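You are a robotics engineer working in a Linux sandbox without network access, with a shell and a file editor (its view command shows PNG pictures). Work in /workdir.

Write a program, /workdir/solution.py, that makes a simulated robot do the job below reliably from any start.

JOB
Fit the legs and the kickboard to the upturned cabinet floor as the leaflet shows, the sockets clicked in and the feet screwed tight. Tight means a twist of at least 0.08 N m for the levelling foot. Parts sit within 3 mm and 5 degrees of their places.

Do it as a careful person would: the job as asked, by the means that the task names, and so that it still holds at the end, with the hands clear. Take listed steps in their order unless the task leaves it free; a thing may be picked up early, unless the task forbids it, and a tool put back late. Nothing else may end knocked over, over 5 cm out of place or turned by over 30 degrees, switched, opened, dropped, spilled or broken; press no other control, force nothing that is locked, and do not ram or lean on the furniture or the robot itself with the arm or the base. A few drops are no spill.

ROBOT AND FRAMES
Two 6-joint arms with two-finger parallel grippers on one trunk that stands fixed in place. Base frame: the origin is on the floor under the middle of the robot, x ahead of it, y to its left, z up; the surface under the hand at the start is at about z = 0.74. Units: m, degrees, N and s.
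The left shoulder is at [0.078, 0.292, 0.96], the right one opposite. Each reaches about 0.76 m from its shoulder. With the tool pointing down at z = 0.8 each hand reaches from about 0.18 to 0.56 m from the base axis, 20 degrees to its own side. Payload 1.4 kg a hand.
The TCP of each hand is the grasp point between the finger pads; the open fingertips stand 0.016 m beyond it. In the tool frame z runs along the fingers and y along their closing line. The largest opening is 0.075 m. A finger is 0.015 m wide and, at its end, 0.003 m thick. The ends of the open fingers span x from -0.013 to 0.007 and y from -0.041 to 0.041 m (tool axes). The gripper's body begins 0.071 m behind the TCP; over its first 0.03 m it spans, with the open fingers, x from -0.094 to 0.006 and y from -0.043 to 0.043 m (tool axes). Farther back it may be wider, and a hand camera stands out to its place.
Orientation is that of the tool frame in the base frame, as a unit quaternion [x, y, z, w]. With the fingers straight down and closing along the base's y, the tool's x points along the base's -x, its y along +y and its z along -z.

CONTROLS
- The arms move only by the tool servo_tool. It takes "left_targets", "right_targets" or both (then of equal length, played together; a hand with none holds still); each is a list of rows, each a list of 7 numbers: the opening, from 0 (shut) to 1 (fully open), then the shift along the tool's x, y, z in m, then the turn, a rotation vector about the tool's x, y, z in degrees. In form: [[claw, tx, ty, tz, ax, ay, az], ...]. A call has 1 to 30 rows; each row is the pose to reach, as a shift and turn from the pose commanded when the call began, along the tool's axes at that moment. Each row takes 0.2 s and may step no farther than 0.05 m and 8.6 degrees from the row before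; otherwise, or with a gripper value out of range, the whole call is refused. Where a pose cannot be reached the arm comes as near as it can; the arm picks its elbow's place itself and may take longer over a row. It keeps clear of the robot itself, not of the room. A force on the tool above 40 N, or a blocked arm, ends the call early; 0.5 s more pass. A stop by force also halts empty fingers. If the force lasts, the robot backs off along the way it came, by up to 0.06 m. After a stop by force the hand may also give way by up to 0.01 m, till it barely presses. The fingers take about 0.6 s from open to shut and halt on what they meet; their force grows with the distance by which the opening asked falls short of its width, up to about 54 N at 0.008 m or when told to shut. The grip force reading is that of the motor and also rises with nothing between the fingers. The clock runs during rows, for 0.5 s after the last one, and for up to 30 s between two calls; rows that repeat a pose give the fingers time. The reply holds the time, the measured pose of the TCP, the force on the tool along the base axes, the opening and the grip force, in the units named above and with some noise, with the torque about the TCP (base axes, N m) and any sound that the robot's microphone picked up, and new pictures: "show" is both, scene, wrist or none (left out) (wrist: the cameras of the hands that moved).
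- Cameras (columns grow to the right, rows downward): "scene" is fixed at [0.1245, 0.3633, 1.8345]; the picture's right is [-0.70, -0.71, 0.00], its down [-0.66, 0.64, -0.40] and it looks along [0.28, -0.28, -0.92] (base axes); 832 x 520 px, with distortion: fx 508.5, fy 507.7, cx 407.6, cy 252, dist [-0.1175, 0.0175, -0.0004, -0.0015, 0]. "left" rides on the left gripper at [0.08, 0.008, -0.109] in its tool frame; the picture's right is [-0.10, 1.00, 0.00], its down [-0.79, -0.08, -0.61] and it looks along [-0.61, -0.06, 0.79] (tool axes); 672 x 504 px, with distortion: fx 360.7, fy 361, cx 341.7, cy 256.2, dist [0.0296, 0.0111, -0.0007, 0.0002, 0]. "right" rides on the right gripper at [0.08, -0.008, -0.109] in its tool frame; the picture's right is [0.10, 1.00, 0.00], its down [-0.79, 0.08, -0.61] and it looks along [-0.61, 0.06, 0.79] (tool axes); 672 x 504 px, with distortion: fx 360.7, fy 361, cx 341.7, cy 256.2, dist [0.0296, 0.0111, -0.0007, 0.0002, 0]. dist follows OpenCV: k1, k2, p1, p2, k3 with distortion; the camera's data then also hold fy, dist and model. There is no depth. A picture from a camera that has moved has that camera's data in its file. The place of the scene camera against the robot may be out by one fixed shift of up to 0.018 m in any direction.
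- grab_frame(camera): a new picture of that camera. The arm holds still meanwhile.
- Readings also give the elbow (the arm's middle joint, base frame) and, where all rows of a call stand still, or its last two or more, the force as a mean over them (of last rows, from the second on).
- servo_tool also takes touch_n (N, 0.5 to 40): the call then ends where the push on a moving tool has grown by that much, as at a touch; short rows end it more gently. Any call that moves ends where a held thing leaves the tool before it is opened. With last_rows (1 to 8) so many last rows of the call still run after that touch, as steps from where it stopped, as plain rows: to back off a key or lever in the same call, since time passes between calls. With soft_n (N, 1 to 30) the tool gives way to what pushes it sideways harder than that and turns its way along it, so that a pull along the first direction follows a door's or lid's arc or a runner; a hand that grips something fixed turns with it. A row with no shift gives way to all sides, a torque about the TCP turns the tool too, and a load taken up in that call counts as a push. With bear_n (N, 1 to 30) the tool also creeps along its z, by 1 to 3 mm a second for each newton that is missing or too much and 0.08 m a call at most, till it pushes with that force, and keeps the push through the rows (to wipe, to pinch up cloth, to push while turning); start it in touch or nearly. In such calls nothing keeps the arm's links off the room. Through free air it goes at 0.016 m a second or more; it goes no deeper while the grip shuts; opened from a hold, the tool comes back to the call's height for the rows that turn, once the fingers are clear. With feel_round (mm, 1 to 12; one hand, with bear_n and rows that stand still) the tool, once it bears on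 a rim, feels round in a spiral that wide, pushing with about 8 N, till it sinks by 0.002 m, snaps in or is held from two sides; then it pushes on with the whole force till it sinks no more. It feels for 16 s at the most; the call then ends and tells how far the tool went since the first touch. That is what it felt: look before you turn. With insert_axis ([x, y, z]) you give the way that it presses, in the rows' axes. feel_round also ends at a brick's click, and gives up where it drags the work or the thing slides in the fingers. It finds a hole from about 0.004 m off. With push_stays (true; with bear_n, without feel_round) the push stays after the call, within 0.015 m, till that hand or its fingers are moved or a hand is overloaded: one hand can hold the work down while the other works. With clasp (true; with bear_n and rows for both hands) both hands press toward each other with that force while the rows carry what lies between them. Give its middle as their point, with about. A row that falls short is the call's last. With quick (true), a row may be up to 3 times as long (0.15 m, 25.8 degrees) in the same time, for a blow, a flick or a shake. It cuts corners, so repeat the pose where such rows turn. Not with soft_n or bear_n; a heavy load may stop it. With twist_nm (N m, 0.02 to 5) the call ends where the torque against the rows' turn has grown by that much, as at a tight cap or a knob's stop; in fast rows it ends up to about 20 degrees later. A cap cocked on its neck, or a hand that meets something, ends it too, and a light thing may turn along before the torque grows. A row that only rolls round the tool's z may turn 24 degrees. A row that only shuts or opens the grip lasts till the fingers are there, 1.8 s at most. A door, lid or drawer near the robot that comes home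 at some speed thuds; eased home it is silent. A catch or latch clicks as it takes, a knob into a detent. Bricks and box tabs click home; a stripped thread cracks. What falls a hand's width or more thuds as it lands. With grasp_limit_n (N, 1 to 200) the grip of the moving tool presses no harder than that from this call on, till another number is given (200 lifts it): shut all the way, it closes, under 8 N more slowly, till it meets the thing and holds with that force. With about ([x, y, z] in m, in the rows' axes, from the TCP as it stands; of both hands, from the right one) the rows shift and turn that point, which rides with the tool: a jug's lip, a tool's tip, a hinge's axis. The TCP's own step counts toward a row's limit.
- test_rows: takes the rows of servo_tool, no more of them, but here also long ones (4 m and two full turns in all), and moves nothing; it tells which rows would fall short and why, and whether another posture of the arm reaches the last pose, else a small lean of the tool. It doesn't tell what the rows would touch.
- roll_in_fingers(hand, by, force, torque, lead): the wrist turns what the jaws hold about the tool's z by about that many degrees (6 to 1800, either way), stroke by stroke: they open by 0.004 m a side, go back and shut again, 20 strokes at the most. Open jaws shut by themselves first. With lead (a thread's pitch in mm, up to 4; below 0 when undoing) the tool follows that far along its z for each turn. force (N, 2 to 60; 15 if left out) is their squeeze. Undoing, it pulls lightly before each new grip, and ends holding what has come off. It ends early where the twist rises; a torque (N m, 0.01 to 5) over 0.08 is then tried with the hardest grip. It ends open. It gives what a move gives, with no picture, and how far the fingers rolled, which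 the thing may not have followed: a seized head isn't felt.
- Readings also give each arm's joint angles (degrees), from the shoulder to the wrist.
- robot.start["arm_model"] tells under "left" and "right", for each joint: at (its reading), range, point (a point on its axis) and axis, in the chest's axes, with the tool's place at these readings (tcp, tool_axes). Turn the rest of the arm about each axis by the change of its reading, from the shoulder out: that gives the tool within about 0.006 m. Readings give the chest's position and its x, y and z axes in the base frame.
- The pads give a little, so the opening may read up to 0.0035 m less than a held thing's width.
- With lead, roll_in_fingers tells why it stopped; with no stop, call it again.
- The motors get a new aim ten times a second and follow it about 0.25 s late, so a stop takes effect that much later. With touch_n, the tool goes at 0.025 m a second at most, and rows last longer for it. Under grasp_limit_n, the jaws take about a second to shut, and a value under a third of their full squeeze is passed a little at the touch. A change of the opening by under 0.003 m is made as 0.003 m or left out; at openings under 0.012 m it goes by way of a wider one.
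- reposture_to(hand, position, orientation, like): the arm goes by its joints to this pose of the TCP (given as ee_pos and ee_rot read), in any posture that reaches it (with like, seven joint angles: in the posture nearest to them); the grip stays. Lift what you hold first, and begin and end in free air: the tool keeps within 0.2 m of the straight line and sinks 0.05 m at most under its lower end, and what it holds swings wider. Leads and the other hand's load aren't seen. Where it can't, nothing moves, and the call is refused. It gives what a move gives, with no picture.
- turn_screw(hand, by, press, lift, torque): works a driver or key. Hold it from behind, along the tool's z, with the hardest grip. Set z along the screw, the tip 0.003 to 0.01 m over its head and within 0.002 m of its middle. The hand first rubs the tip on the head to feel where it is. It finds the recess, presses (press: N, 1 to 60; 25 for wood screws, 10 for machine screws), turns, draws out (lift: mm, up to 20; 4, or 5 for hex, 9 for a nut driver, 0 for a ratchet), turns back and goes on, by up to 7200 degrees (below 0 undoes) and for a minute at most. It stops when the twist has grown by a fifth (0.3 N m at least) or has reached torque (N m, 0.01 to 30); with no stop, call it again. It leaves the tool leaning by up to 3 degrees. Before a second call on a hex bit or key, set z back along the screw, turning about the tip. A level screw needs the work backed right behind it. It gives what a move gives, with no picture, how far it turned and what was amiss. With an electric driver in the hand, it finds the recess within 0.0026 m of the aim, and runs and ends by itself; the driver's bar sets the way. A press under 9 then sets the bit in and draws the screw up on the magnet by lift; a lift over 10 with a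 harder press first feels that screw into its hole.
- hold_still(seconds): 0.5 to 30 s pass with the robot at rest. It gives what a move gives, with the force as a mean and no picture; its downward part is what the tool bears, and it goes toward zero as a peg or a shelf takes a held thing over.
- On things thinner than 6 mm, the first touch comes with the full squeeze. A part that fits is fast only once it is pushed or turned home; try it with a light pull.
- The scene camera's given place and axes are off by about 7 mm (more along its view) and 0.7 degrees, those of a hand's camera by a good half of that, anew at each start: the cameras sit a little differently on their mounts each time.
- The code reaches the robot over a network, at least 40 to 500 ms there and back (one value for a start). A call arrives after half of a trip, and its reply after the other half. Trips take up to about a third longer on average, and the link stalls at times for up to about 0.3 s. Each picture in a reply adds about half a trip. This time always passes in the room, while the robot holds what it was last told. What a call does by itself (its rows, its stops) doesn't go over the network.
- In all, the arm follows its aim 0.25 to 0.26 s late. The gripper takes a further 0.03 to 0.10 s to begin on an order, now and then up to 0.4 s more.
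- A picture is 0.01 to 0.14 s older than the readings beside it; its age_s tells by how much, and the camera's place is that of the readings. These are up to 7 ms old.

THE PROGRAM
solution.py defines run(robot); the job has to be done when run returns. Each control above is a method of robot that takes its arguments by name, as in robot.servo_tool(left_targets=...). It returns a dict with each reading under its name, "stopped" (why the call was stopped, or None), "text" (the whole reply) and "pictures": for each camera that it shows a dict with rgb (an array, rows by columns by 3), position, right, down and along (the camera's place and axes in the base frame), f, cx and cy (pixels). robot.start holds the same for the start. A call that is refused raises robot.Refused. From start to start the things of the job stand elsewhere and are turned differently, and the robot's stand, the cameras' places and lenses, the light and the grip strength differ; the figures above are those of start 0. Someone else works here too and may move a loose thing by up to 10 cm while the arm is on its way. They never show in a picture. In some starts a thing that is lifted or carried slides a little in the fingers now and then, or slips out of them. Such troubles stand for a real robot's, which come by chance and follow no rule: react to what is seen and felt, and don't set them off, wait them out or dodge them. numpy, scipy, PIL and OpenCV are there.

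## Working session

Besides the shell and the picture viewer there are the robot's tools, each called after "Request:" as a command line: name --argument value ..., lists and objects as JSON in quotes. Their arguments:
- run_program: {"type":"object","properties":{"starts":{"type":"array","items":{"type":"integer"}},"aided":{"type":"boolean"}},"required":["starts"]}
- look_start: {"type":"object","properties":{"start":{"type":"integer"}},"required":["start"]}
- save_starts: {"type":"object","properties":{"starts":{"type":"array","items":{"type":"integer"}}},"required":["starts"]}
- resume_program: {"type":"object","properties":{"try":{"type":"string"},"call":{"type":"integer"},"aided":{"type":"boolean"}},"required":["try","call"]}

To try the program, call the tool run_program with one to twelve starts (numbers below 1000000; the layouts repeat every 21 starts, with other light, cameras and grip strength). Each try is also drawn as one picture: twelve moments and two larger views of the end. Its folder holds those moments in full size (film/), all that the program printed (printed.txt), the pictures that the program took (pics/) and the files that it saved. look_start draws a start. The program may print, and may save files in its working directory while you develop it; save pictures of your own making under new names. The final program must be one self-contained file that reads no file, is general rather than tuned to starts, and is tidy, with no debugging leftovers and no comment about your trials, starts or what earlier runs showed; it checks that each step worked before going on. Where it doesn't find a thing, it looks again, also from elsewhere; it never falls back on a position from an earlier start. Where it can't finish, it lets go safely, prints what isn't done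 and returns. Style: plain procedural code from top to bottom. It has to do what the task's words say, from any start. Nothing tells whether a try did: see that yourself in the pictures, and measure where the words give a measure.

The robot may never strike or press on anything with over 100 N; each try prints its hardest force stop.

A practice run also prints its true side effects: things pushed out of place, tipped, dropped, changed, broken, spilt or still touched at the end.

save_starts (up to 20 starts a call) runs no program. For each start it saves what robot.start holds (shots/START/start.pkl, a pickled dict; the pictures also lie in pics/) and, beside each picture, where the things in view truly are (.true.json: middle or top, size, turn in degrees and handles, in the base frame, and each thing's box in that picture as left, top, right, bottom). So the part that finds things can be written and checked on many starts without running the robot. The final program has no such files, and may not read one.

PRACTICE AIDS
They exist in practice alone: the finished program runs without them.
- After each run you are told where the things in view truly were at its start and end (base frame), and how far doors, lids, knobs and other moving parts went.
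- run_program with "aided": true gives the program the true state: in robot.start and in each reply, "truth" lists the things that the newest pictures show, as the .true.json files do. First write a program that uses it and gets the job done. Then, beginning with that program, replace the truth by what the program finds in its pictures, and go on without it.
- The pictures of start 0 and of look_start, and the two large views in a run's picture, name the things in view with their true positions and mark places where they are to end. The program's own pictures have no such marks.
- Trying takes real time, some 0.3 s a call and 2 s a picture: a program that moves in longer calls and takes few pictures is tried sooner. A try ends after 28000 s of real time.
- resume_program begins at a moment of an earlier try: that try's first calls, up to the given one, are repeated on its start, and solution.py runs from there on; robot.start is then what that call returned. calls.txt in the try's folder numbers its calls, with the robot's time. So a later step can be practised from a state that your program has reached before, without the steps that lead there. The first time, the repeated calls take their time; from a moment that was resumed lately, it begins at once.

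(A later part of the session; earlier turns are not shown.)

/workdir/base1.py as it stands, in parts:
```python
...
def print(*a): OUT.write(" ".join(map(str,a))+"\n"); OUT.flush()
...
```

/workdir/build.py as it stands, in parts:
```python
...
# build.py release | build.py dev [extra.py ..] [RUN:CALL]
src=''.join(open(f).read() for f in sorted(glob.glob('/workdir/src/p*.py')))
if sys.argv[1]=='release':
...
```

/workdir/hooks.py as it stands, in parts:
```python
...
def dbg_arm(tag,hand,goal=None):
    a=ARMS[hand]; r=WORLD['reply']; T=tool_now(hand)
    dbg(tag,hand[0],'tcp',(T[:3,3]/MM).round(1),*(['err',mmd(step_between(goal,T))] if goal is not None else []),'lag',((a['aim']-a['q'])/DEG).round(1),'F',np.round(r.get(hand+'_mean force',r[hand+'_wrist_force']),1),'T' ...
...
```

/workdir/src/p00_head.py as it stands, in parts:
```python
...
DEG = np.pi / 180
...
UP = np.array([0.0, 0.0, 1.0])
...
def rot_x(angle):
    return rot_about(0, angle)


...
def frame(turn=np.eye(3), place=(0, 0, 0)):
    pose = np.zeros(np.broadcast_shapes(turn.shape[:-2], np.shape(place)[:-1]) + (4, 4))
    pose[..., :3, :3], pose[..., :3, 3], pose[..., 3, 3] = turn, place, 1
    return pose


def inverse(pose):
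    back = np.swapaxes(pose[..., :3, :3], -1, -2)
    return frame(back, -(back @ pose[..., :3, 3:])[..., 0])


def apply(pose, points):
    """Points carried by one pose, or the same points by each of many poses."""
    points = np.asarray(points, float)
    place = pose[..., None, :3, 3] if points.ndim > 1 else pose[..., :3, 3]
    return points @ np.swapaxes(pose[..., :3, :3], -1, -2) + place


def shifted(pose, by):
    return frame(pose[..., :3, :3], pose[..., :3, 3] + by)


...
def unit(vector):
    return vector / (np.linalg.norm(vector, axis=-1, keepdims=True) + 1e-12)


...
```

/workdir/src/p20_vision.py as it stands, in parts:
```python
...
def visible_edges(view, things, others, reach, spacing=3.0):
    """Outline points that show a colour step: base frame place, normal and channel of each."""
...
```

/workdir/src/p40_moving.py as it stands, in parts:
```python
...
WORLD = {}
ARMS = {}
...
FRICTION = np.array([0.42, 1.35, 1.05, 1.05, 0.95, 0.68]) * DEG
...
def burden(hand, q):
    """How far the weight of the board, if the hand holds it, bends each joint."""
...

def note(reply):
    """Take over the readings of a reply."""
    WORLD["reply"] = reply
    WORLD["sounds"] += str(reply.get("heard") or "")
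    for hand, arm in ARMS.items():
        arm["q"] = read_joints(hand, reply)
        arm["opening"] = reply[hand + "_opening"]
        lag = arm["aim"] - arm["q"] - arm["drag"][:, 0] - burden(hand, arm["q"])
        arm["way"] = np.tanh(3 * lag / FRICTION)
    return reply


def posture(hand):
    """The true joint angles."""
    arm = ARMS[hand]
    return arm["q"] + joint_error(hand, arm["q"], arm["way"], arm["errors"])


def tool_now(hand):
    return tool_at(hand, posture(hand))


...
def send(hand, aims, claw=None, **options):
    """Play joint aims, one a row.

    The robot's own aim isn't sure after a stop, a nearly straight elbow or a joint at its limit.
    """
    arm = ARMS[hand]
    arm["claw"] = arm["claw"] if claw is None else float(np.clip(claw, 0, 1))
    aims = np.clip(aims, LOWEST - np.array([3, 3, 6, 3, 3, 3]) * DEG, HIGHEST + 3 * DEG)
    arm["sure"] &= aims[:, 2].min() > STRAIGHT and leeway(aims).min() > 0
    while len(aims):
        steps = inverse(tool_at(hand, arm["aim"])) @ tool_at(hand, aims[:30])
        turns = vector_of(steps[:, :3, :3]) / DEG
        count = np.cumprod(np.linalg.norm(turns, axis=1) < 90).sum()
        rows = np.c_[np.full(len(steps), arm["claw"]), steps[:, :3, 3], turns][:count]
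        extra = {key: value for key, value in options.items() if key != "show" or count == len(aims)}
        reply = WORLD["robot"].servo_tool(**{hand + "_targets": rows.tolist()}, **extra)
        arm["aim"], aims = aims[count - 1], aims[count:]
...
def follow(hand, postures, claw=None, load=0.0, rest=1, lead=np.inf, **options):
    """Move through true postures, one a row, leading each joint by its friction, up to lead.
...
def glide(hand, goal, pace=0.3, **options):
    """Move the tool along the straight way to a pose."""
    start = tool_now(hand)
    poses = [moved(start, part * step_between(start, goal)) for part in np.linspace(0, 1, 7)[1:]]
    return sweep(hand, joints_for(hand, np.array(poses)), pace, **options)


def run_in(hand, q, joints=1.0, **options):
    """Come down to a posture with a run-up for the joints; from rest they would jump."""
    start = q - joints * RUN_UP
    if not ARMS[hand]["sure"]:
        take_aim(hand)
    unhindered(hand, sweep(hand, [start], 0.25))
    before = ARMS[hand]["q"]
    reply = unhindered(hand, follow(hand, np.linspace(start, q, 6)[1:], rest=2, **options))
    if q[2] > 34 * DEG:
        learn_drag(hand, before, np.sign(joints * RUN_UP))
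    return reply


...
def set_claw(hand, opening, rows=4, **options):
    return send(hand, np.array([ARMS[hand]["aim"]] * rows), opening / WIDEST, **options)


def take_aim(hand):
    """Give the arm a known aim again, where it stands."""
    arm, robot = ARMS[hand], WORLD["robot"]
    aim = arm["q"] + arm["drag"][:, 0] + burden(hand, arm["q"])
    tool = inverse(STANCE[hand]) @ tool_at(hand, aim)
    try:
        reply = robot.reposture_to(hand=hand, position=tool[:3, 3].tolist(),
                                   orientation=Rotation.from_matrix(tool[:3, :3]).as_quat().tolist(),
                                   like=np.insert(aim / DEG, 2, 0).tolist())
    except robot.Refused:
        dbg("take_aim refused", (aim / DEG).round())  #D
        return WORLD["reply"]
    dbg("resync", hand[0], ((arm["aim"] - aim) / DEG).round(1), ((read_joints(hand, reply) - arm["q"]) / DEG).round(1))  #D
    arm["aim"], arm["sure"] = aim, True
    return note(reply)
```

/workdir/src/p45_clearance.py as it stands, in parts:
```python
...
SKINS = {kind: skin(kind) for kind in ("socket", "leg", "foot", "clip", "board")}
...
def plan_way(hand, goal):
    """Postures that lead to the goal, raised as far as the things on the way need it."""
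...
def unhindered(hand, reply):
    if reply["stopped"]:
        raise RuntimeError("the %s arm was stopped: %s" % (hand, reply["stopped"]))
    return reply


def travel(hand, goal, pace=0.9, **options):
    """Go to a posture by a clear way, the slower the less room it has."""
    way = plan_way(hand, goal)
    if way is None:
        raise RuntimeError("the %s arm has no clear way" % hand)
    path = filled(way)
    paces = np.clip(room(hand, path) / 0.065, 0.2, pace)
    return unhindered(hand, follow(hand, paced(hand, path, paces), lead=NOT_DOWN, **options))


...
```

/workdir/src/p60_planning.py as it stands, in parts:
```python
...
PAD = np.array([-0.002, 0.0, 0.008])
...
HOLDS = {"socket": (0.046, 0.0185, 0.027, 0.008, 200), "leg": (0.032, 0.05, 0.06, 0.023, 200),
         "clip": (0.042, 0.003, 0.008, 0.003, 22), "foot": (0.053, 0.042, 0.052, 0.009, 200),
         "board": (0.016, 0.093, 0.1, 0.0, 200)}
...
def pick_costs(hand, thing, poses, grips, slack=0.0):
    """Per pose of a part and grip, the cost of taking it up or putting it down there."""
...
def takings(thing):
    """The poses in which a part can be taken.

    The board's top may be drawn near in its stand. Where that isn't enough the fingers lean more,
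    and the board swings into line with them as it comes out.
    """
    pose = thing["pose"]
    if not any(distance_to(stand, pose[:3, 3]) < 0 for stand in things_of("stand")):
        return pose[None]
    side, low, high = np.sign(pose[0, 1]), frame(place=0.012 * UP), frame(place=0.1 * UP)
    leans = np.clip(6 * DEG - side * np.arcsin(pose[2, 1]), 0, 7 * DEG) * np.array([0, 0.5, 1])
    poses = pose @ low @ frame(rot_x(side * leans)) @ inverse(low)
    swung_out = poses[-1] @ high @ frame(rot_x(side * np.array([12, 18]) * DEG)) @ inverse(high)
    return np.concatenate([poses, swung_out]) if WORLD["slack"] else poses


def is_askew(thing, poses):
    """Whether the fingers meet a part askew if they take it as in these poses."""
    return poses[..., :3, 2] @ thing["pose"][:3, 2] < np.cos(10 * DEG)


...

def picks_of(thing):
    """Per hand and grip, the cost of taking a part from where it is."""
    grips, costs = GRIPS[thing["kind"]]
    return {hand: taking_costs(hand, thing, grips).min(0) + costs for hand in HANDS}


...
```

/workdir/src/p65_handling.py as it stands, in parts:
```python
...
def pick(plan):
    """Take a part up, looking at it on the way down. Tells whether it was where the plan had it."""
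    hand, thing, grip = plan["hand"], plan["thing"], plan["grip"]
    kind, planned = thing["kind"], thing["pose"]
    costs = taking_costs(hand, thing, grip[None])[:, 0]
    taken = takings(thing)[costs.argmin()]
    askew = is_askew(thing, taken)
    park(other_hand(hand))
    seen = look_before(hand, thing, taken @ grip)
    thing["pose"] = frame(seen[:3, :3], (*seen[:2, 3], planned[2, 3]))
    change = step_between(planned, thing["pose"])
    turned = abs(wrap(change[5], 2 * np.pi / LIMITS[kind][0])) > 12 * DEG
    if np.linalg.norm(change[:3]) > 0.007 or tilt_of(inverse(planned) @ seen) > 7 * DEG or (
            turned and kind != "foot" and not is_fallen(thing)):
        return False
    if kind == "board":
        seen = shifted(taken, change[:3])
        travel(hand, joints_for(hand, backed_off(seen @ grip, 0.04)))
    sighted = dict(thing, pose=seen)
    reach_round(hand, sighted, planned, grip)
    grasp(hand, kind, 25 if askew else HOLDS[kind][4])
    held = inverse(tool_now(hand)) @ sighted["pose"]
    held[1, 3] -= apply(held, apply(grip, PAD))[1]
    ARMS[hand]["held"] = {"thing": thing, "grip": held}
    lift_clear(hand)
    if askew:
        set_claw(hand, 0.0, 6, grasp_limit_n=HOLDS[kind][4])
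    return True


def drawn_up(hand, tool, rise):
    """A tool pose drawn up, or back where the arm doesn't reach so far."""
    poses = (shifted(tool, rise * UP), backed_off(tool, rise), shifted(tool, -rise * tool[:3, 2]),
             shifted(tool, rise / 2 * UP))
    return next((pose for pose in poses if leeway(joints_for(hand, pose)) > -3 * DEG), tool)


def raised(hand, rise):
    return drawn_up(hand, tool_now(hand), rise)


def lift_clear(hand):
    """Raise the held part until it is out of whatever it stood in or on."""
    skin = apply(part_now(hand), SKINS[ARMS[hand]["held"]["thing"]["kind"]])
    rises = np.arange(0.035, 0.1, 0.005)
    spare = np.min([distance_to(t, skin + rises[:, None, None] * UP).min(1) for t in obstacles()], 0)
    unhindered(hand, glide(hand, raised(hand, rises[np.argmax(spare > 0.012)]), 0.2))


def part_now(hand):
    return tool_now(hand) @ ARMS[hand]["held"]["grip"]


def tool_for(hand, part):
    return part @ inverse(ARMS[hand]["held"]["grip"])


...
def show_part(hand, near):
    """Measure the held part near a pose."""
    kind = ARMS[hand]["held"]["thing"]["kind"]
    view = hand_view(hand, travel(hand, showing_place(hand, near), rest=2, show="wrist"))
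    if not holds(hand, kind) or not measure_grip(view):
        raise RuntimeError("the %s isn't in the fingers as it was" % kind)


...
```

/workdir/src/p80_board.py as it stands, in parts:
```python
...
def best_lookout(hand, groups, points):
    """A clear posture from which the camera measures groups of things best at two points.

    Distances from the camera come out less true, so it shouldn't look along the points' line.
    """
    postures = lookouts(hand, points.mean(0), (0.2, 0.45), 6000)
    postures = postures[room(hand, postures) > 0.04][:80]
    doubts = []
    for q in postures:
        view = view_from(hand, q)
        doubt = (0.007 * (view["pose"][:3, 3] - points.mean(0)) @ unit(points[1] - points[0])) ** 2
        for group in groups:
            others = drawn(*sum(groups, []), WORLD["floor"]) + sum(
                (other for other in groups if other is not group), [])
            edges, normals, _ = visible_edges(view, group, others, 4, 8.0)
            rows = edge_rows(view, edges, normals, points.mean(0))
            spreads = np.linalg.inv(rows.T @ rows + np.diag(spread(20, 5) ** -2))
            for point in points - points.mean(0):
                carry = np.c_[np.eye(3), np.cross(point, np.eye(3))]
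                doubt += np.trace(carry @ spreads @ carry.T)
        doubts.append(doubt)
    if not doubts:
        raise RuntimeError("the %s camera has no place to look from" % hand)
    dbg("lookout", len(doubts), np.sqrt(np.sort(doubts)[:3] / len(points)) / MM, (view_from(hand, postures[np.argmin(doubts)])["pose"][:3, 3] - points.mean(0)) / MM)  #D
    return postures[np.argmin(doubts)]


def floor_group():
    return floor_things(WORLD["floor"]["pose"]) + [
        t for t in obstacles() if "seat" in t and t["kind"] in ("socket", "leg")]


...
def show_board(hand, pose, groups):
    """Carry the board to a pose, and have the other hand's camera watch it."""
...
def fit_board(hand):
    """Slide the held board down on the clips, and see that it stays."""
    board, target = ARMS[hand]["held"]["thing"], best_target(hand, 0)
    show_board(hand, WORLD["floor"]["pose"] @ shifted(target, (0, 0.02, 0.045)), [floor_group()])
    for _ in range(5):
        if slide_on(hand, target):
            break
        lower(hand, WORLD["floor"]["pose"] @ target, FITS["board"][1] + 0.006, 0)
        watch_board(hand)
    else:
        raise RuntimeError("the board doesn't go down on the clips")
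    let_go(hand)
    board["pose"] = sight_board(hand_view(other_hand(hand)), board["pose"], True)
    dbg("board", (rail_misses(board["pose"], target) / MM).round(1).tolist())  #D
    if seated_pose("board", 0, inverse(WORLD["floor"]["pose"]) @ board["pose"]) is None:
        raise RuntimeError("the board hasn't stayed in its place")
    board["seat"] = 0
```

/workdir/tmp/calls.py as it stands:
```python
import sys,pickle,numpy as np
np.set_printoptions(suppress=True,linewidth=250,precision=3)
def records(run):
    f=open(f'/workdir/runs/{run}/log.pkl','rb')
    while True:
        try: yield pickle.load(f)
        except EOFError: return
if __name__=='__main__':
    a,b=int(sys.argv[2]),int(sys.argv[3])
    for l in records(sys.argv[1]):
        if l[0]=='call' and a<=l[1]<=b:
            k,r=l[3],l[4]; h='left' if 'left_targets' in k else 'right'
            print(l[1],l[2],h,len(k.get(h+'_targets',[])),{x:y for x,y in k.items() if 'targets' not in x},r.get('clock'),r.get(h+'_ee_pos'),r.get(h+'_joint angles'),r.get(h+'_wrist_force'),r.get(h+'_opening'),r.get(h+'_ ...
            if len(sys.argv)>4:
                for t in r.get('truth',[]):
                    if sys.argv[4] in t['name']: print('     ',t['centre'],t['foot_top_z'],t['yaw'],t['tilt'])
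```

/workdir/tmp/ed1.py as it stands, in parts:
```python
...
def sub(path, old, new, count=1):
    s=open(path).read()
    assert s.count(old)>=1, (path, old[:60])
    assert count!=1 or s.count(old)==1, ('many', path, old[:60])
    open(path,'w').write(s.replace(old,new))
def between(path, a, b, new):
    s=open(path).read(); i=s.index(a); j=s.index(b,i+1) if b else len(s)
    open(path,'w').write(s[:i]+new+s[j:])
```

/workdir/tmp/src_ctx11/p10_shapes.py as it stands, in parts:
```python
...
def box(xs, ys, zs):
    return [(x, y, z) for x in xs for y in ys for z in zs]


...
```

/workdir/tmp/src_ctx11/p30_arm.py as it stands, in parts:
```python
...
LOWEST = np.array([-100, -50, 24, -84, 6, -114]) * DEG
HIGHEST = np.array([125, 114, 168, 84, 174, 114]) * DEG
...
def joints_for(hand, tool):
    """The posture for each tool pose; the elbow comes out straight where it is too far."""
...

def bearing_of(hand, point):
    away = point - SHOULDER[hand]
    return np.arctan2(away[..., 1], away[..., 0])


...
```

```bash
cd /workdir/tmp; export OMP_NUM_THREADS=1 OPENBLAS_NUM_THREADS=1; rm -rf src_ctx12; cp -r ../src src_ctx12; grep -n "take_aim\|\"sure\"" ../src/*.py; cat ed1.py; cat > e.py <<'E'
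from ed1 import *
P='/workdir/src/'
sub(P+'p30_arm.py','''def bearing_of(hand, point):''','''def bent(q, least):
    """The posture with the elbow bent at least so far, and the tool about where it was."""
    return q + np.maximum(least - q[..., 2:3], 0) * np.array([0, -0.49, 1, -0.51, 0, 0])


def bearing_of(hand, point):''')
sub(P+'p40_moving.py','''    aims = np.clip(aims, LOWEST - np.array([3, 3, 6, 3, 3, 3]) * DEG, HIGHEST + 3 * DEG)
''','''    aims = np.clip(bent(aims, LOWEST[2]), LOWEST - 3 * DEG, HIGHEST + 3 * DEG)
''')
sub(P+'p40_moving.py','''    arm = ARMS[hand]
    last, way, aims = posture(hand), np.zeros(6), []
''','''    arm = ARMS[hand]
    if arm["q"][2] < 17 * DEG:
        take_aim(hand)
    last, way, aims = posture(hand), np.zeros(6), []
''')
sub(P+'p40_moving.py','''    if not ARMS[hand]["sure"]:
        take_aim(hand)
''','''    check_aim(hand)
''')
sub(P+'p40_moving.py','''    """Give the arm a known aim again, where it stands."""
    arm, robot = ARMS[hand], WORLD["robot"]
    aim = arm["q"] + arm["drag"][:, 0] + burden(hand, arm["q"])
''','''    """Give the arm a known aim again, where it stands, with the elbow bent the usual way."""
    arm, robot = ARMS[hand], WORLD["robot"]
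    aim = bent(arm["q"] + arm["drag"][:, 0] + burden(hand, arm["q"]), 28 * DEG)
''')
sub(P+'p40_moving.py','''    arm["aim"], arm["sure"] = aim, True
    return note(reply)
''','''    arm["aim"], arm["sure"] = aim, True
    return note(reply)


def check_aim(hand):
    """Renew an aim that isn't sure, or lies farther off than the arm's friction explains."""
    arm = ARMS[hand]
    if not arm["sure"] or (np.abs(lag_of(hand)) > arm["drag"][:, 1] + 0.9 * DEG).any():
        take_aim(hand)
''')
sub(P+'p40_moving.py','''def note(reply):''','''def lag_of(hand):
    """How far each joint trails its aim, apart from its sag."""
    arm = ARMS[hand]
    return arm["aim"] - arm["q"] - arm["drag"][:, 0] - burden(hand, arm["q"])


def note(reply):''')
sub(P+'p40_moving.py','''        lag = arm["aim"] - arm["q"] - arm["drag"][:, 0] - burden(hand, arm["q"])
        arm["way"] = np.tanh(3 * lag / FRICTION)
''','''        arm["way"] = np.tanh(3 * lag_of(hand) / FRICTION)
''')
sub(P+'p45_clearance.py','''    way = plan_way(hand, goal)
    if way is None:''','''    check_aim(hand)
    way = plan_way(hand, goal)
    if way is None:''')
between(P+'p60_planning.py','''    swung_out = poses[-1]''','''def picks_of(thing):''','''    swung_out = poses[-1] @ high @ frame(rot_x(side * np.arange(12, 21, 2) * DEG)) @ inverse(high)
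    return np.concatenate([poses, swung_out]) if WORLD["slack"] else poses


def skew_of(thing, poses):
    """By how much the fingers meet a part too far askew if they take it as in these poses."""
    return np.maximum(np.arccos(np.minimum(poses[..., :3, 2] @ thing["pose"][:3, 2], 1)) - 10 * DEG, 0)


def taking_costs(hand, thing, grips):
    """Per way of taking a part and grip, the cost; fingers that are askew have to take its middle."""
    poses = takings(thing)
    skew = skew_of(thing, poses)[:, None]
    costs = pick_costs(hand, thing, poses, grips, WORLD["slack"]) + 1.2 * skew
    return np.where((skew > 0) & (np.abs(apply(grips, PAD)[:, 0]) > 0.011), np.inf, costs)


''')
sub(P+'p65_handling.py','askew = is_askew(thing, taken)','askew = skew_of(thing, taken) > 0')
sub(P+'p65_handling.py','''    lift_clear(hand)
    if askew:
        set_claw(hand, 0.0, 6, grasp_limit_n=HOLDS[kind][4])
    return True
''','''    if askew:
        ease_out(hand)
    lift_clear(hand)
    return True


def ease_out(hand):
    """Draw a board that is held askew out of its stand; it swings into line as it comes.

    It slips from the fingers if its top is too far back, and jams if that is too far forward.
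    """
    start = tool_now(hand)
    goal, inward = start, unit(start[:3, 1] * (1, 1, 0)) * -np.sign(start[0, 1])
    for _ in range(25):
        height = tool_now(hand)[2, 3]
        dbg_arm("ease", hand, goal)  #D
        if height > start[2, 3] + 0.024:
            set_claw(hand, 0.0, 6, grasp_limit_n=HOLDS["board"][4])
            return
        if ARMS[hand]["opening"] > 0.0205:
            goal = shifted(goal, 0.003 * inward)
        elif goal[2, 3] > height + 0.012:
            goal = shifted(goal, -0.003 * inward)
        else:
            goal = shifted(goal, 0.005 * UP + 0.002 * inward)
        unhindered(hand, follow(hand, joints_for(hand, goal)))
    raise RuntimeError("the board sticks in its stand")
''')
sub(P+'p65_handling.py','''    skin = apply(part_now(hand), SKINS[ARMS[hand]["held"]["thing"]["kind"]])
''','''    kind = ARMS[hand]["held"]["thing"]["kind"]
    skin = apply(part_now(hand), SKINS[kind])
''')
sub(P+'p65_handling.py','''    unhindered(hand, glide(hand, raised(hand, rises[np.argmax(spare > 0.012)]), 0.2))
''','''    goal = raised(hand, rises[np.argmax(spare > 0.012)])
    unhindered(hand, glide(hand, goal, 0.2))
    dbg_arm("lifted", hand, goal)  #D
    if goal[2, 3] - tool_now(hand)[2, 3] > 0.022:
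        raise RuntimeError("the %s doesn't come up" % kind)
''')
sub(P+'p80_board.py','[:80]','[:140]')
sub(P+'p80_board.py','(0.007 * (view','(0.003 * (view')
sub(P+'p80_board.py','visible_edges(view, group, others, 4, 8.0)','visible_edges(view, group, others, 14, 8.0)')
sub(P+'p80_board.py','''    show_board(hand, WORLD["floor"]["pose"] @ shifted(target, (0, 0.02, 0.045)), [floor_group()])
''','''    poses = WORLD["floor"]["pose"] @ shifted(target, box([0], (0.02, 0.014, 0.008), [0.045]))
    elbows = joints_for(hand, tool_for(hand, poses))[:, 2]
    show_board(hand, poses[np.minimum(elbows, 36 * DEG).argmax()], [floor_group()])
''')
E
python3 e.py; grep -n "is_askew" ../src/*.py; sed -n '/^def box/,/^def /p' ../src/p10_shapes.py; cd ..; python3 build.py dev 034_start7:738
```

```text
../src/p40_moving.py:40:            "q": q, "aim": q, "sure": False, "way": np.zeros(6), "claw": 1.0, "held": None,
../src/p40_moving.py:120:    arm["sure"] &= aims[:, 2].min() > STRAIGHT and leeway(aims).min() > 0
../src/p40_moving.py:130:            arm["aim"], arm["sure"] = read_joints(hand, reply), False
../src/p40_moving.py:136:            reply = dict(take_aim(hand), stopped="out of reach" if far else None, pictures={})
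../src/p40_moving.py:205:    if not ARMS[hand]["sure"]:
../src/p40_moving.py:206:        take_aim(hand)
../src/p40_moving.py:231:def take_aim(hand):
../src/p40_moving.py:241:        dbg("take_aim refused", (aim / DEG).round())  #D
../src/p40_moving.py:244:    arm["aim"], arm["sure"] = aim, True
import re
def sub(path, old, new, count=1):
    s=open(path).read()
    assert s.count(old)>=1, (path, old[:60])
    assert count!=1 or s.count(old)==1, ('many', path, old[:60])
    open(path,'w').write(s.replace(old,new))
def between(path, a, b, new):
    s=open(path).read(); i=s.index(a); j=s.index(b,i+1) if b else len(s)
    open(path,'w').write(s[:i]+new+s[j:])
def box(xs, ys, zs):
    return [(x, y, z) for x in xs for y in ys for z in zs]


def socket_shape():
2881 lines
```

Request:
resume_program --try "034_start7" --call 738 --aided true

```text
start 7: the program ran to its end; ended at 2565 s after 197 calls; force stops 0; side effects: none; picture: runs/038_start7/film.png
truly, at the start (base frame, m): cabinet floor middle [0.461, 0.073, 0.748], turned -88.0 degrees; cabinet leg middle [0.642, 0.311, 0.787], turned -131.0 degrees; cabinet leg middle [0.37, 0.417, 0.787], turned -139.0 degrees; cabinet leg middle [0.569, 0.35, 0.787], turned -72.0 degrees; cabinet leg middle [0.746, 0.228, 0.787], turned -138.0 degrees; plinth clip middle [0.453, -0.193, 0.748], turned 89.0 degrees; plinth clip middle [0.448, -0.324, 0.748], turned -170.0 degrees; green kickboard middle [0.659, 0.08, 0.803], turned -90.0 degrees; leg socket middle [0.679, 0.423, 0.759], turned 44.0 degrees; levelling foot middle [0.337, -0.123, 0.772], turned 25.0 degrees; leg socket middle [0.387, 0.318, 0.759], turned 163.0 degrees; levelling foot middle [0.44, -0.112, 0.772], turned -39.0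 degrees; leg socket middle [0.489, 0.329, 0.759], turned -54.0 degrees; levelling foot middle [0.546, -0.364, 0.772], turned -10.0 degrees; leg socket middle [0.508, 0.488, 0.759], turned 60.0 degrees; levelling foot middle [0.352, -0.282, 0.772], turned -114.0 degrees
truly, at the end (base frame, m): cabinet floor middle [0.46, 0.072, 0.748], turned -88.0 degrees; cabinet leg middle [0.516, -0.041, 0.808], turned -179.0 degrees; cabinet leg middle [0.382, 0.185, 0.809], turned 180.0 degrees; cabinet leg middle [0.509, 0.189, 0.809], turned -88.0 degrees; cabinet leg middle [0.389, -0.045, 0.808], turned -90.0 degrees; plinth clip middle [0.518, 0.189, 0.792], turned -87.0 degrees; plinth clip middle [0.528, -0.041, 0.792], turned -87.0 degrees; green kickboard middle [0.555, 0.076, 0.813], turned -87.0 degrees; leg socket middle [0.516, -0.041, 0.765], turned -88.0 degrees; levelling foot middle [0.508, 0.189, 0.858], turned 60.0 degrees; leg socket middle [0.509, 0.189, 0.765], turned -178.0 degrees; levelling foot middle [0.382, 0.184, 0.858], turned -90.0 degrees; leg socket middle [0.382, 0.185, 0.765], turned -88.0 degrees; levelling foot middle [0.389, -0.045, 0.858], turned 29.0 degrees; leg socket middle [0.389, -0.045, 0.765], turned 2.0 degrees; levelling foot middle [0.516, -0.041, 0.858], turned -91.0 degrees
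Trouble: the board sticks in its stand.
Trouble: the board sticks in its stand.
All parts are fitted.
```

```bash
cd /workdir/tmp; export OMP_NUM_THREADS=1 OPENBLAS_NUM_THREADS=1; python3 - <<'E'
from calls import records
import re
T={}
for l in records('038_start7'):
    if l[0]=='call' and l[4].get('truth'):
        t=[t for t in l[4]['truth'] if 'kick' in t['name']]
        if t: T[l[1]]=(t[0]['centre'][0],t[0]['centre'][2],t[0]['foot_top_z'][0],t[0]['tilt'],round(l[4]['left_joint angles'][3]))
k=0
for l in open('/workdir/runs/038_start7/out.txt'):
    if ' ease ' in l or 'lifted' in l:
        k+=1
        if k>28 and k<48: continue
        m=re.search(r'tcp \[(.*?)\] err \[(.*?)\].*F \[(.*?)\].* o (\S+)',l); n=int(l.split()[0])
        print(n,l.split()[2][:2],' '.join(m[1].split()[::2]),'|',' '.join(m[2].split()[:3:2]),'|F',' '.join(m[3].split()[::2]),'o',m[4],T.get(n))
    elif re.search('PLAN|TROUB|lookout|waiting|sliding',l): print(l.strip()[:130])
E
```

```text
Traceback (most recent call last):
  File "<stdin>", line 7, in <module>
KeyError: 'left_joint angles'
```

```bash
cd /workdir/tmp; export OMP_NUM_THREADS=1 OPENBLAS_NUM_THREADS=1; cat > ez.py <<'E'
from calls import records
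import re,sys
T={}; run=sys.argv[1]
for l in records(run):
    if l[0]=='call' and l[4].get('truth') and l[2]!='grab_frame':
        t=[t for t in l[4]['truth'] if 'kick' in t['name']]
        if t: T[l[1]]=(t[0]['centre'][0],t[0]['centre'][2],t[0]['foot_top_z'][0],t[0]['tilt'],round(l[4]['left_joint angles'][3]))
k=0
for l in open(f'/workdir/runs/{run}/out.txt'):
    if ' ease ' in l or 'lifted' in l:
        k+=1
        if int(sys.argv[2])<k<int(sys.argv[3]): continue
        m=re.search(r'tcp \[(.*?)\] err \[(.*?)\].*F \[(.*?)\].* o (\S+)',l); n=int(l.split()[0])
        print(n,l.split()[2][:2],' '.join(m[1].split()[::2]),'|',' '.join(m[2].split()[:3:2]),'|F',' '.join(m[3].split()[::2]),'o',m[4],T.get(n))
    elif re.search('PLAN|TROUB|lookout|waiting|sliding',l): print(l.strip()[:130])
E
python3 ez.py 038_start7 25 46
```

```text
738 2086s PLAN board [659.  71. 802.] tilt 0 left seat 0 slant 45 pad [-10.   0. 105.] [ 12.  79.  14.  77.  46. -74.]
738 2086s lookout 140 [0.66 0.76 1.11] [-192.17  105.59  123.25]
745 ea 641.4 853. | 0. 0. |F -5.8 2.1 o 19.6 (0.651, 0.803, 0.745, 10, 45)
746 ea 641.9 856. | 2.6 -2. |F 18.2 -2.9 o 19.2 (0.651, 0.803, 0.745, 10, 46)
747 ea 641.8 856.4 | 4.4 -6.6 |F 20.6 -4.1 o 19.2 (0.651, 0.803, 0.745, 10, 47)
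748 ea 641.6 856.6 | 6.2 -11.3 |F 20.8 -6.2 o 19.2 (0.651, 0.803, 0.745, 10, 47)
749 ea 641.7 856.9 | 8.3 -16.1 |F 21.4 -7.7 o 19.6 (0.651, 0.803, 0.745, 10, 48)
750 ea 642.1 857. | 5.7 -16. |F 5.5 -12.3 o 19.6 (0.651, 0.803, 0.745, 10, 47)
751 ea 641.1 858.5 | 1.7 -14.5 |F -8.9 -12.9 o 19.2 (0.651, 0.804, 0.744, 10, 46)
752 ea 641.8 858.2 | -0.5 -14.8 |F -12.1 -7.1 o 18.5 (0.651, 0.804, 0.744, 10, 41)
753 ea 642.1 858.1 | -3.3 -14.9 |F -14.4 -7.1 o 18.5 (0.651, 0.804, 0.744, 10, 39)
754 ea 642.2 858.2 | -6.2 -14.8 |F -15.2 -6.8 o 18.2 (0.651, 0.804, 0.744, 10, 37)
755 ea 641.9 857.9 | -9.5 -15.1 |F -15.2 -5.8 o 17.8 (0.651, 0.804, 0.744, 10, 30)
756 ea 642.4 857.6 | -11.9 -15.3 |F -10.9 -3.7 o 17.5 (0.651, 0.804, 0.744, 10, 24)
757 ea 642.5 857.9 | -14.9 -15. |F 2. -1.3 o 17.5 (0.651, 0.804, 0.744, 10, 24)
758 ea 642. 857.2 | -18.4 -15.8 |F -7.8 -3.6 o 17.1 (0.651, 0.804, 0.744, 10, 21)
759 ea 642.1 857.1 | -21.3 -15.9 |F 5.3 0.2 o 17.1 (0.651, 0.803, 0.745, 10, 22)
760 ea 642.1 857.2 | -24.3 -15.8 |F 7.9 1.4 o 17.5 (0.651, 0.803, 0.745, 10, 24)
761 ea 642.2 856.9 | -27.2 -16. |F 3.2 -0.1 o 17.5 (0.651, 0.803, 0.745, 10, 23)
762 ea 642.1 856.9 | -30.3 -16. |F 3.2 -0.4 o 17.5 (0.651, 0.803, 0.745, 10, 23)
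763 ea 642.2 857. | -33.2 -15.9 |F 6.8 0.8 o 17.5 (0.651, 0.803, 0.745, 10, 24)
764 ea 642.2 857.1 | -36.2 -15.9 |F 7.4 2. o 17.5 (0.651, 0.803, 0.745, 10, 24)
765 ea 642.3 856.9 | -39.1 -16.1 |F -0.2 -0.1 o 17.5 (0.651, 0.803, 0.745, 10, 24)
766 ea 642.2 857. | -42.2 -16. |F 4.2 0.2 o 17.5 (0.651, 0.803, 0.745, 10, 24)
767 ea 642.3 857. | -45.1 -16. |F 4.8 0.4 o 17.5 (0.651, 0.803, 0.745, 10, 24)
768 ea 642.2 856.9 | -48.2 -16.1 |F 7.6 2.3 o 17.5 (0.651, 0.803, 0.745, 10, 24)
769 ea 642.3 856.9 | -51.1 -16.1 |F 7.2 1.6 o 17.5 (0.651, 0.803, 0.745, 10, 24)
770 2149s TROUBLE the board sticks in its stand
805 2254s PLAN board [660.  69. 805.] tilt 1 left seat 0 slant 46 pad [-10.   0. 105.] [ 12.  79.  14.  76.  45. -74.]
805 2254s lookout 140 [0.71 0.83 0.85] [-180.17  124.     89.9 ]
834 ea 642.5 871.3 | -37.7 -12.9 |F -8.9 -3.3 o 17.5 (0.652, 0.812, 0.752, 9, 27)
835 ea 642.5 871.2 | -40.8 -13.1 |F -6.7 -2.8 o 17.5 (0.652, 0.812, 0.752, 9, 27)
836 ea 642.6 870.9 | -43.7 -13.3 |F -12.6 -3.5 o 17.5 (0.652, 0.812, 0.752, 9, 27)
837 ea 642.7 870.8 | -46.6 -13.4 |F -13.2 -3.7 o 17.5 (0.652, 0.812, 0.752, 9, 27)
838 ea 642.6 870.8 | -49.6 -13.4 |F -9.1 -2.6 o 17.5 (0.652, 0.812, 0.752, 9, 27)
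839 ea 642.7 870.6 | -52.6 -13.6 |F -5.4 -2.3 o 17.5 (0.652, 0.812, 0.752, 9, 27)
840 2328s TROUBLE the board sticks in its stand
841 li 637.2 872.5 | 1.6 -18.5 |F 18.3 -7.6 o 16.4 (0.648, 0.812, 0.738, 13, 33)
844 2339s lookout 70 [1.2  1.21 1.22] [-143.93 -322.08  209.02]
883 2450s PLAN board [549. 339. 798.] tilt 1 left seat 0 slant 45 pad [  0.   0. 105.] [-15.  43.  80.  43.  47. -69.]
883 2450s lookout 140 [0.85 0.89 0.91] [-177.44  -51.1   128.58]
890 li 544.5 870.5 | -1.8 -14.4 |F 0.3 -7.8 o 15.7 (0.541, 0.816, 0.756, 2, 74)
893 2487s lookout 140 [1.2  1.22 1.25] [-253.66 -132.77  142.05]
899 2501s waiting [[-2.7, 2.0, 30.9], [-2.8, 0.3, 27.2]]
903 2508s waiting [[-2.9, 1.9, 27.3], [-2.9, 1.8, 25.1]]
907 2514s waiting [[-1.2, 1.2, 24.0], [-1.3, -3.0, 22.5]]
911 2521s waiting [[-1.3, 3.5, 31.2], [-1.4, 8.7, 29.4]]
915 2527s waiting [[0.5, 3.2, 30.9], [0.5, 2.0, 31.1]]
917 2530s sliding 28 [[-1.7, 0.4, 16.3], [-1.7, -4.4, 15.5]]
919 2534s sliding 22 [[-1.2, -0.4, 12.3], [-1.3, -1.3, 9.0]]
921 2538s sliding 16 [[1.1, 1.3, 7.2], [1.0, -1.3, 6.1]]
923 2540s sliding 11 [[0.7, 1.2, 3.3], [0.7, -0.4, 3.2]]
925 2543s sliding 5 [[0.3, 1.0, 3.8], [0.3, -0.6, 3.8]]
927 2546s sliding -1 [[-0.1, -0.1, 0.1], [-0.1, -0.8, 1.3]]
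```

```bash
cd /workdir/tmp; export OMP_NUM_THREADS=1 OPENBLAS_NUM_THREADS=1; cat > e.py <<'E'
from ed1 import *
P='/workdir/src/'
sub(P+'p65_handling.py','''        if ARMS[hand]["opening"] > 0.0205:
            goal = shifted(goal, 0.003 * inward)
        elif goal[2, 3] > height + 0.012:
            goal = shifted(goal, -0.003 * inward)
        else:
            goal = shifted(goal, 0.005 * UP + 0.002 * inward)
''','''        if ARMS[hand]["opening"] > 0.0205:
            goal = shifted(goal, 0.003 * inward)
        elif goal[2, 3] < height + 0.05:
            goal = shifted(goal, 0.006 * UP - 0.002 * inward * np.sign(goal[2, 3] - height - 0.008))
        else:
            break
''')
E
python3 e.py; cd ..; python3 build.py dev 034_start7:738
```

```text
2881 lines
```

Request:
resume_program --try "034_start7" --call 738 --aided true

```text
start 7: the program ran to its end; ended at 2190 s after 52 calls; force stops 0; side effects: none; picture: runs/039_start7/film.png
truly, at the start (base frame, m): cabinet floor middle [0.461, 0.073, 0.748], turned -88.0 degrees; cabinet leg middle [0.642, 0.311, 0.787], turned -131.0 degrees; cabinet leg middle [0.37, 0.417, 0.787], turned -139.0 degrees; cabinet leg middle [0.569, 0.35, 0.787], turned -72.0 degrees; cabinet leg middle [0.746, 0.228, 0.787], turned -138.0 degrees; plinth clip middle [0.453, -0.193, 0.748], turned 89.0 degrees; plinth clip middle [0.448, -0.324, 0.748], turned -170.0 degrees; green kickboard middle [0.659, 0.08, 0.803], turned -90.0 degrees; leg socket middle [0.679, 0.423, 0.759], turned 44.0 degrees; levelling foot middle [0.337, -0.123, 0.772], turned 25.0 degrees; leg socket middle [0.387, 0.318, 0.759], turned 163.0 degrees; levelling foot middle [0.44, -0.112, 0.772], turned -39.0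 degrees; leg socket middle [0.489, 0.329, 0.759], turned -54.0 degrees; levelling foot middle [0.546, -0.364, 0.772], turned -10.0 degrees; leg socket middle [0.508, 0.488, 0.759], turned 60.0 degrees; levelling foot middle [0.352, -0.282, 0.772], turned -114.0 degrees
truly, at the end (base frame, m): cabinet floor middle [0.46, 0.072, 0.748], turned -88.0 degrees; cabinet leg middle [0.515, -0.041, 0.808], turned -178.0 degrees; cabinet leg middle [0.382, 0.185, 0.809], turned 179.0 degrees; cabinet leg middle [0.509, 0.189, 0.809], turned -88.0 degrees; cabinet leg middle [0.389, -0.045, 0.808], turned -90.0 degrees; plinth clip middle [0.518, 0.189, 0.792], turned -88.0 degrees; plinth clip middle [0.527, -0.041, 0.792], turned -89.0 degrees; green kickboard middle [0.555, 0.075, 0.813], turned -88.0 degrees; leg socket middle [0.516, -0.041, 0.765], turned -88.0 degrees; levelling foot middle [0.509, 0.188, 0.858], turned 60.0 degrees; leg socket middle [0.509, 0.189, 0.765], turned -178.0 degrees; levelling foot middle [0.382, 0.184, 0.858], turned -90.0 degrees; leg socket middle [0.382, 0.185, 0.765], turned -88.0 degrees; levelling foot middle [0.389, -0.045, 0.858], turned 29.0 degrees; leg socket middle [0.389, -0.045, 0.765], turned 2.0 degrees; levelling foot middle [0.515, -0.041, 0.858], turned -90.0 degrees
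All parts are fitted.
```

```bash
cd /workdir/tmp; python3 ez.py 039_start7 30 60
```

```text
738 2086s PLAN board [659.  71. 802.] tilt 0 left seat 0 slant 45 pad [-10.   0. 105.] [ 12.  79.  14.  77.  46. -74.]
738 2086s lookout 140 [0.66 0.76 1.11] [-192.17  105.59  123.25]
745 ea 641.6 853.2 | 0. 0. |F -6.8 2.5 o 19.6 (0.651, 0.803, 0.745, 10, 45)
746 ea 642.1 856.2 | 2.5 -3. |F 11.5 -5.3 o 19.2 (0.651, 0.803, 0.745, 10, 45)
747 ea 641.6 856.9 | 3.9 -8.3 |F 21. -4.6 o 19.2 (0.651, 0.803, 0.745, 10, 46)
748 ea 642.1 857.5 | 2.4 -13.7 |F -6.1 -14.1 o 19.2 (0.651, 0.803, 0.745, 10, 44)
749 ea 642. 859.2 | 0.3 -18. |F -8.7 -13.6 o 18.9 (0.651, 0.804, 0.744, 10, 43)
750 ea 642. 858.8 | -1.7 -24.3 |F -11.9 -9.5 o 18.2 (0.651, 0.804, 0.744, 10, 38)
751 ea 632.6 880.5 | -13. -8.7 |F 2.5 -6.2 o 16.1 (0.646, 0.821, 0.752, 15, 32)
753 li 626.3 901.1 | -2.7 -11.2 |F -9.2 -6.1 o 15.7 (0.639, 0.843, 0.773, 15, 26)
755 2126s lookout 140 [1.09 1.12 1.17] [-271.4   -68.49  157.11]
762 2143s waiting [[-3.9, 4.0, 28.8], [-3.9, 3.4, 26.2]]
766 2149s waiting [[-2.4, 0.8, 30.0], [-2.4, 2.4, 27.4]]
770 2155s waiting [[-0.7, 6.3, 32.3], [-0.7, 5.6, 32.5]]
772 2158s sliding 28 [[-0.4, 0.7, 15.8], [-0.4, -2.7, 14.4]]
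774 2161s sliding 22 [[0.6, 0.2, 12.3], [0.6, -0.9, 10.3]]
776 2164s sliding 16 [[0.4, 0.9, 9.6], [0.4, -1.7, 8.6]]
778 2167s sliding 11 [[0.5, 1.9, 3.2], [0.5, -2.0, 2.8]]
780 2169s sliding 5 [[0.8, -1.4, 1.0], [0.7, 1.4, -0.1]]
782 2172s sliding -1 [[0.6, 0.2, -1.3], [0.6, -0.5, 0.3]]
```

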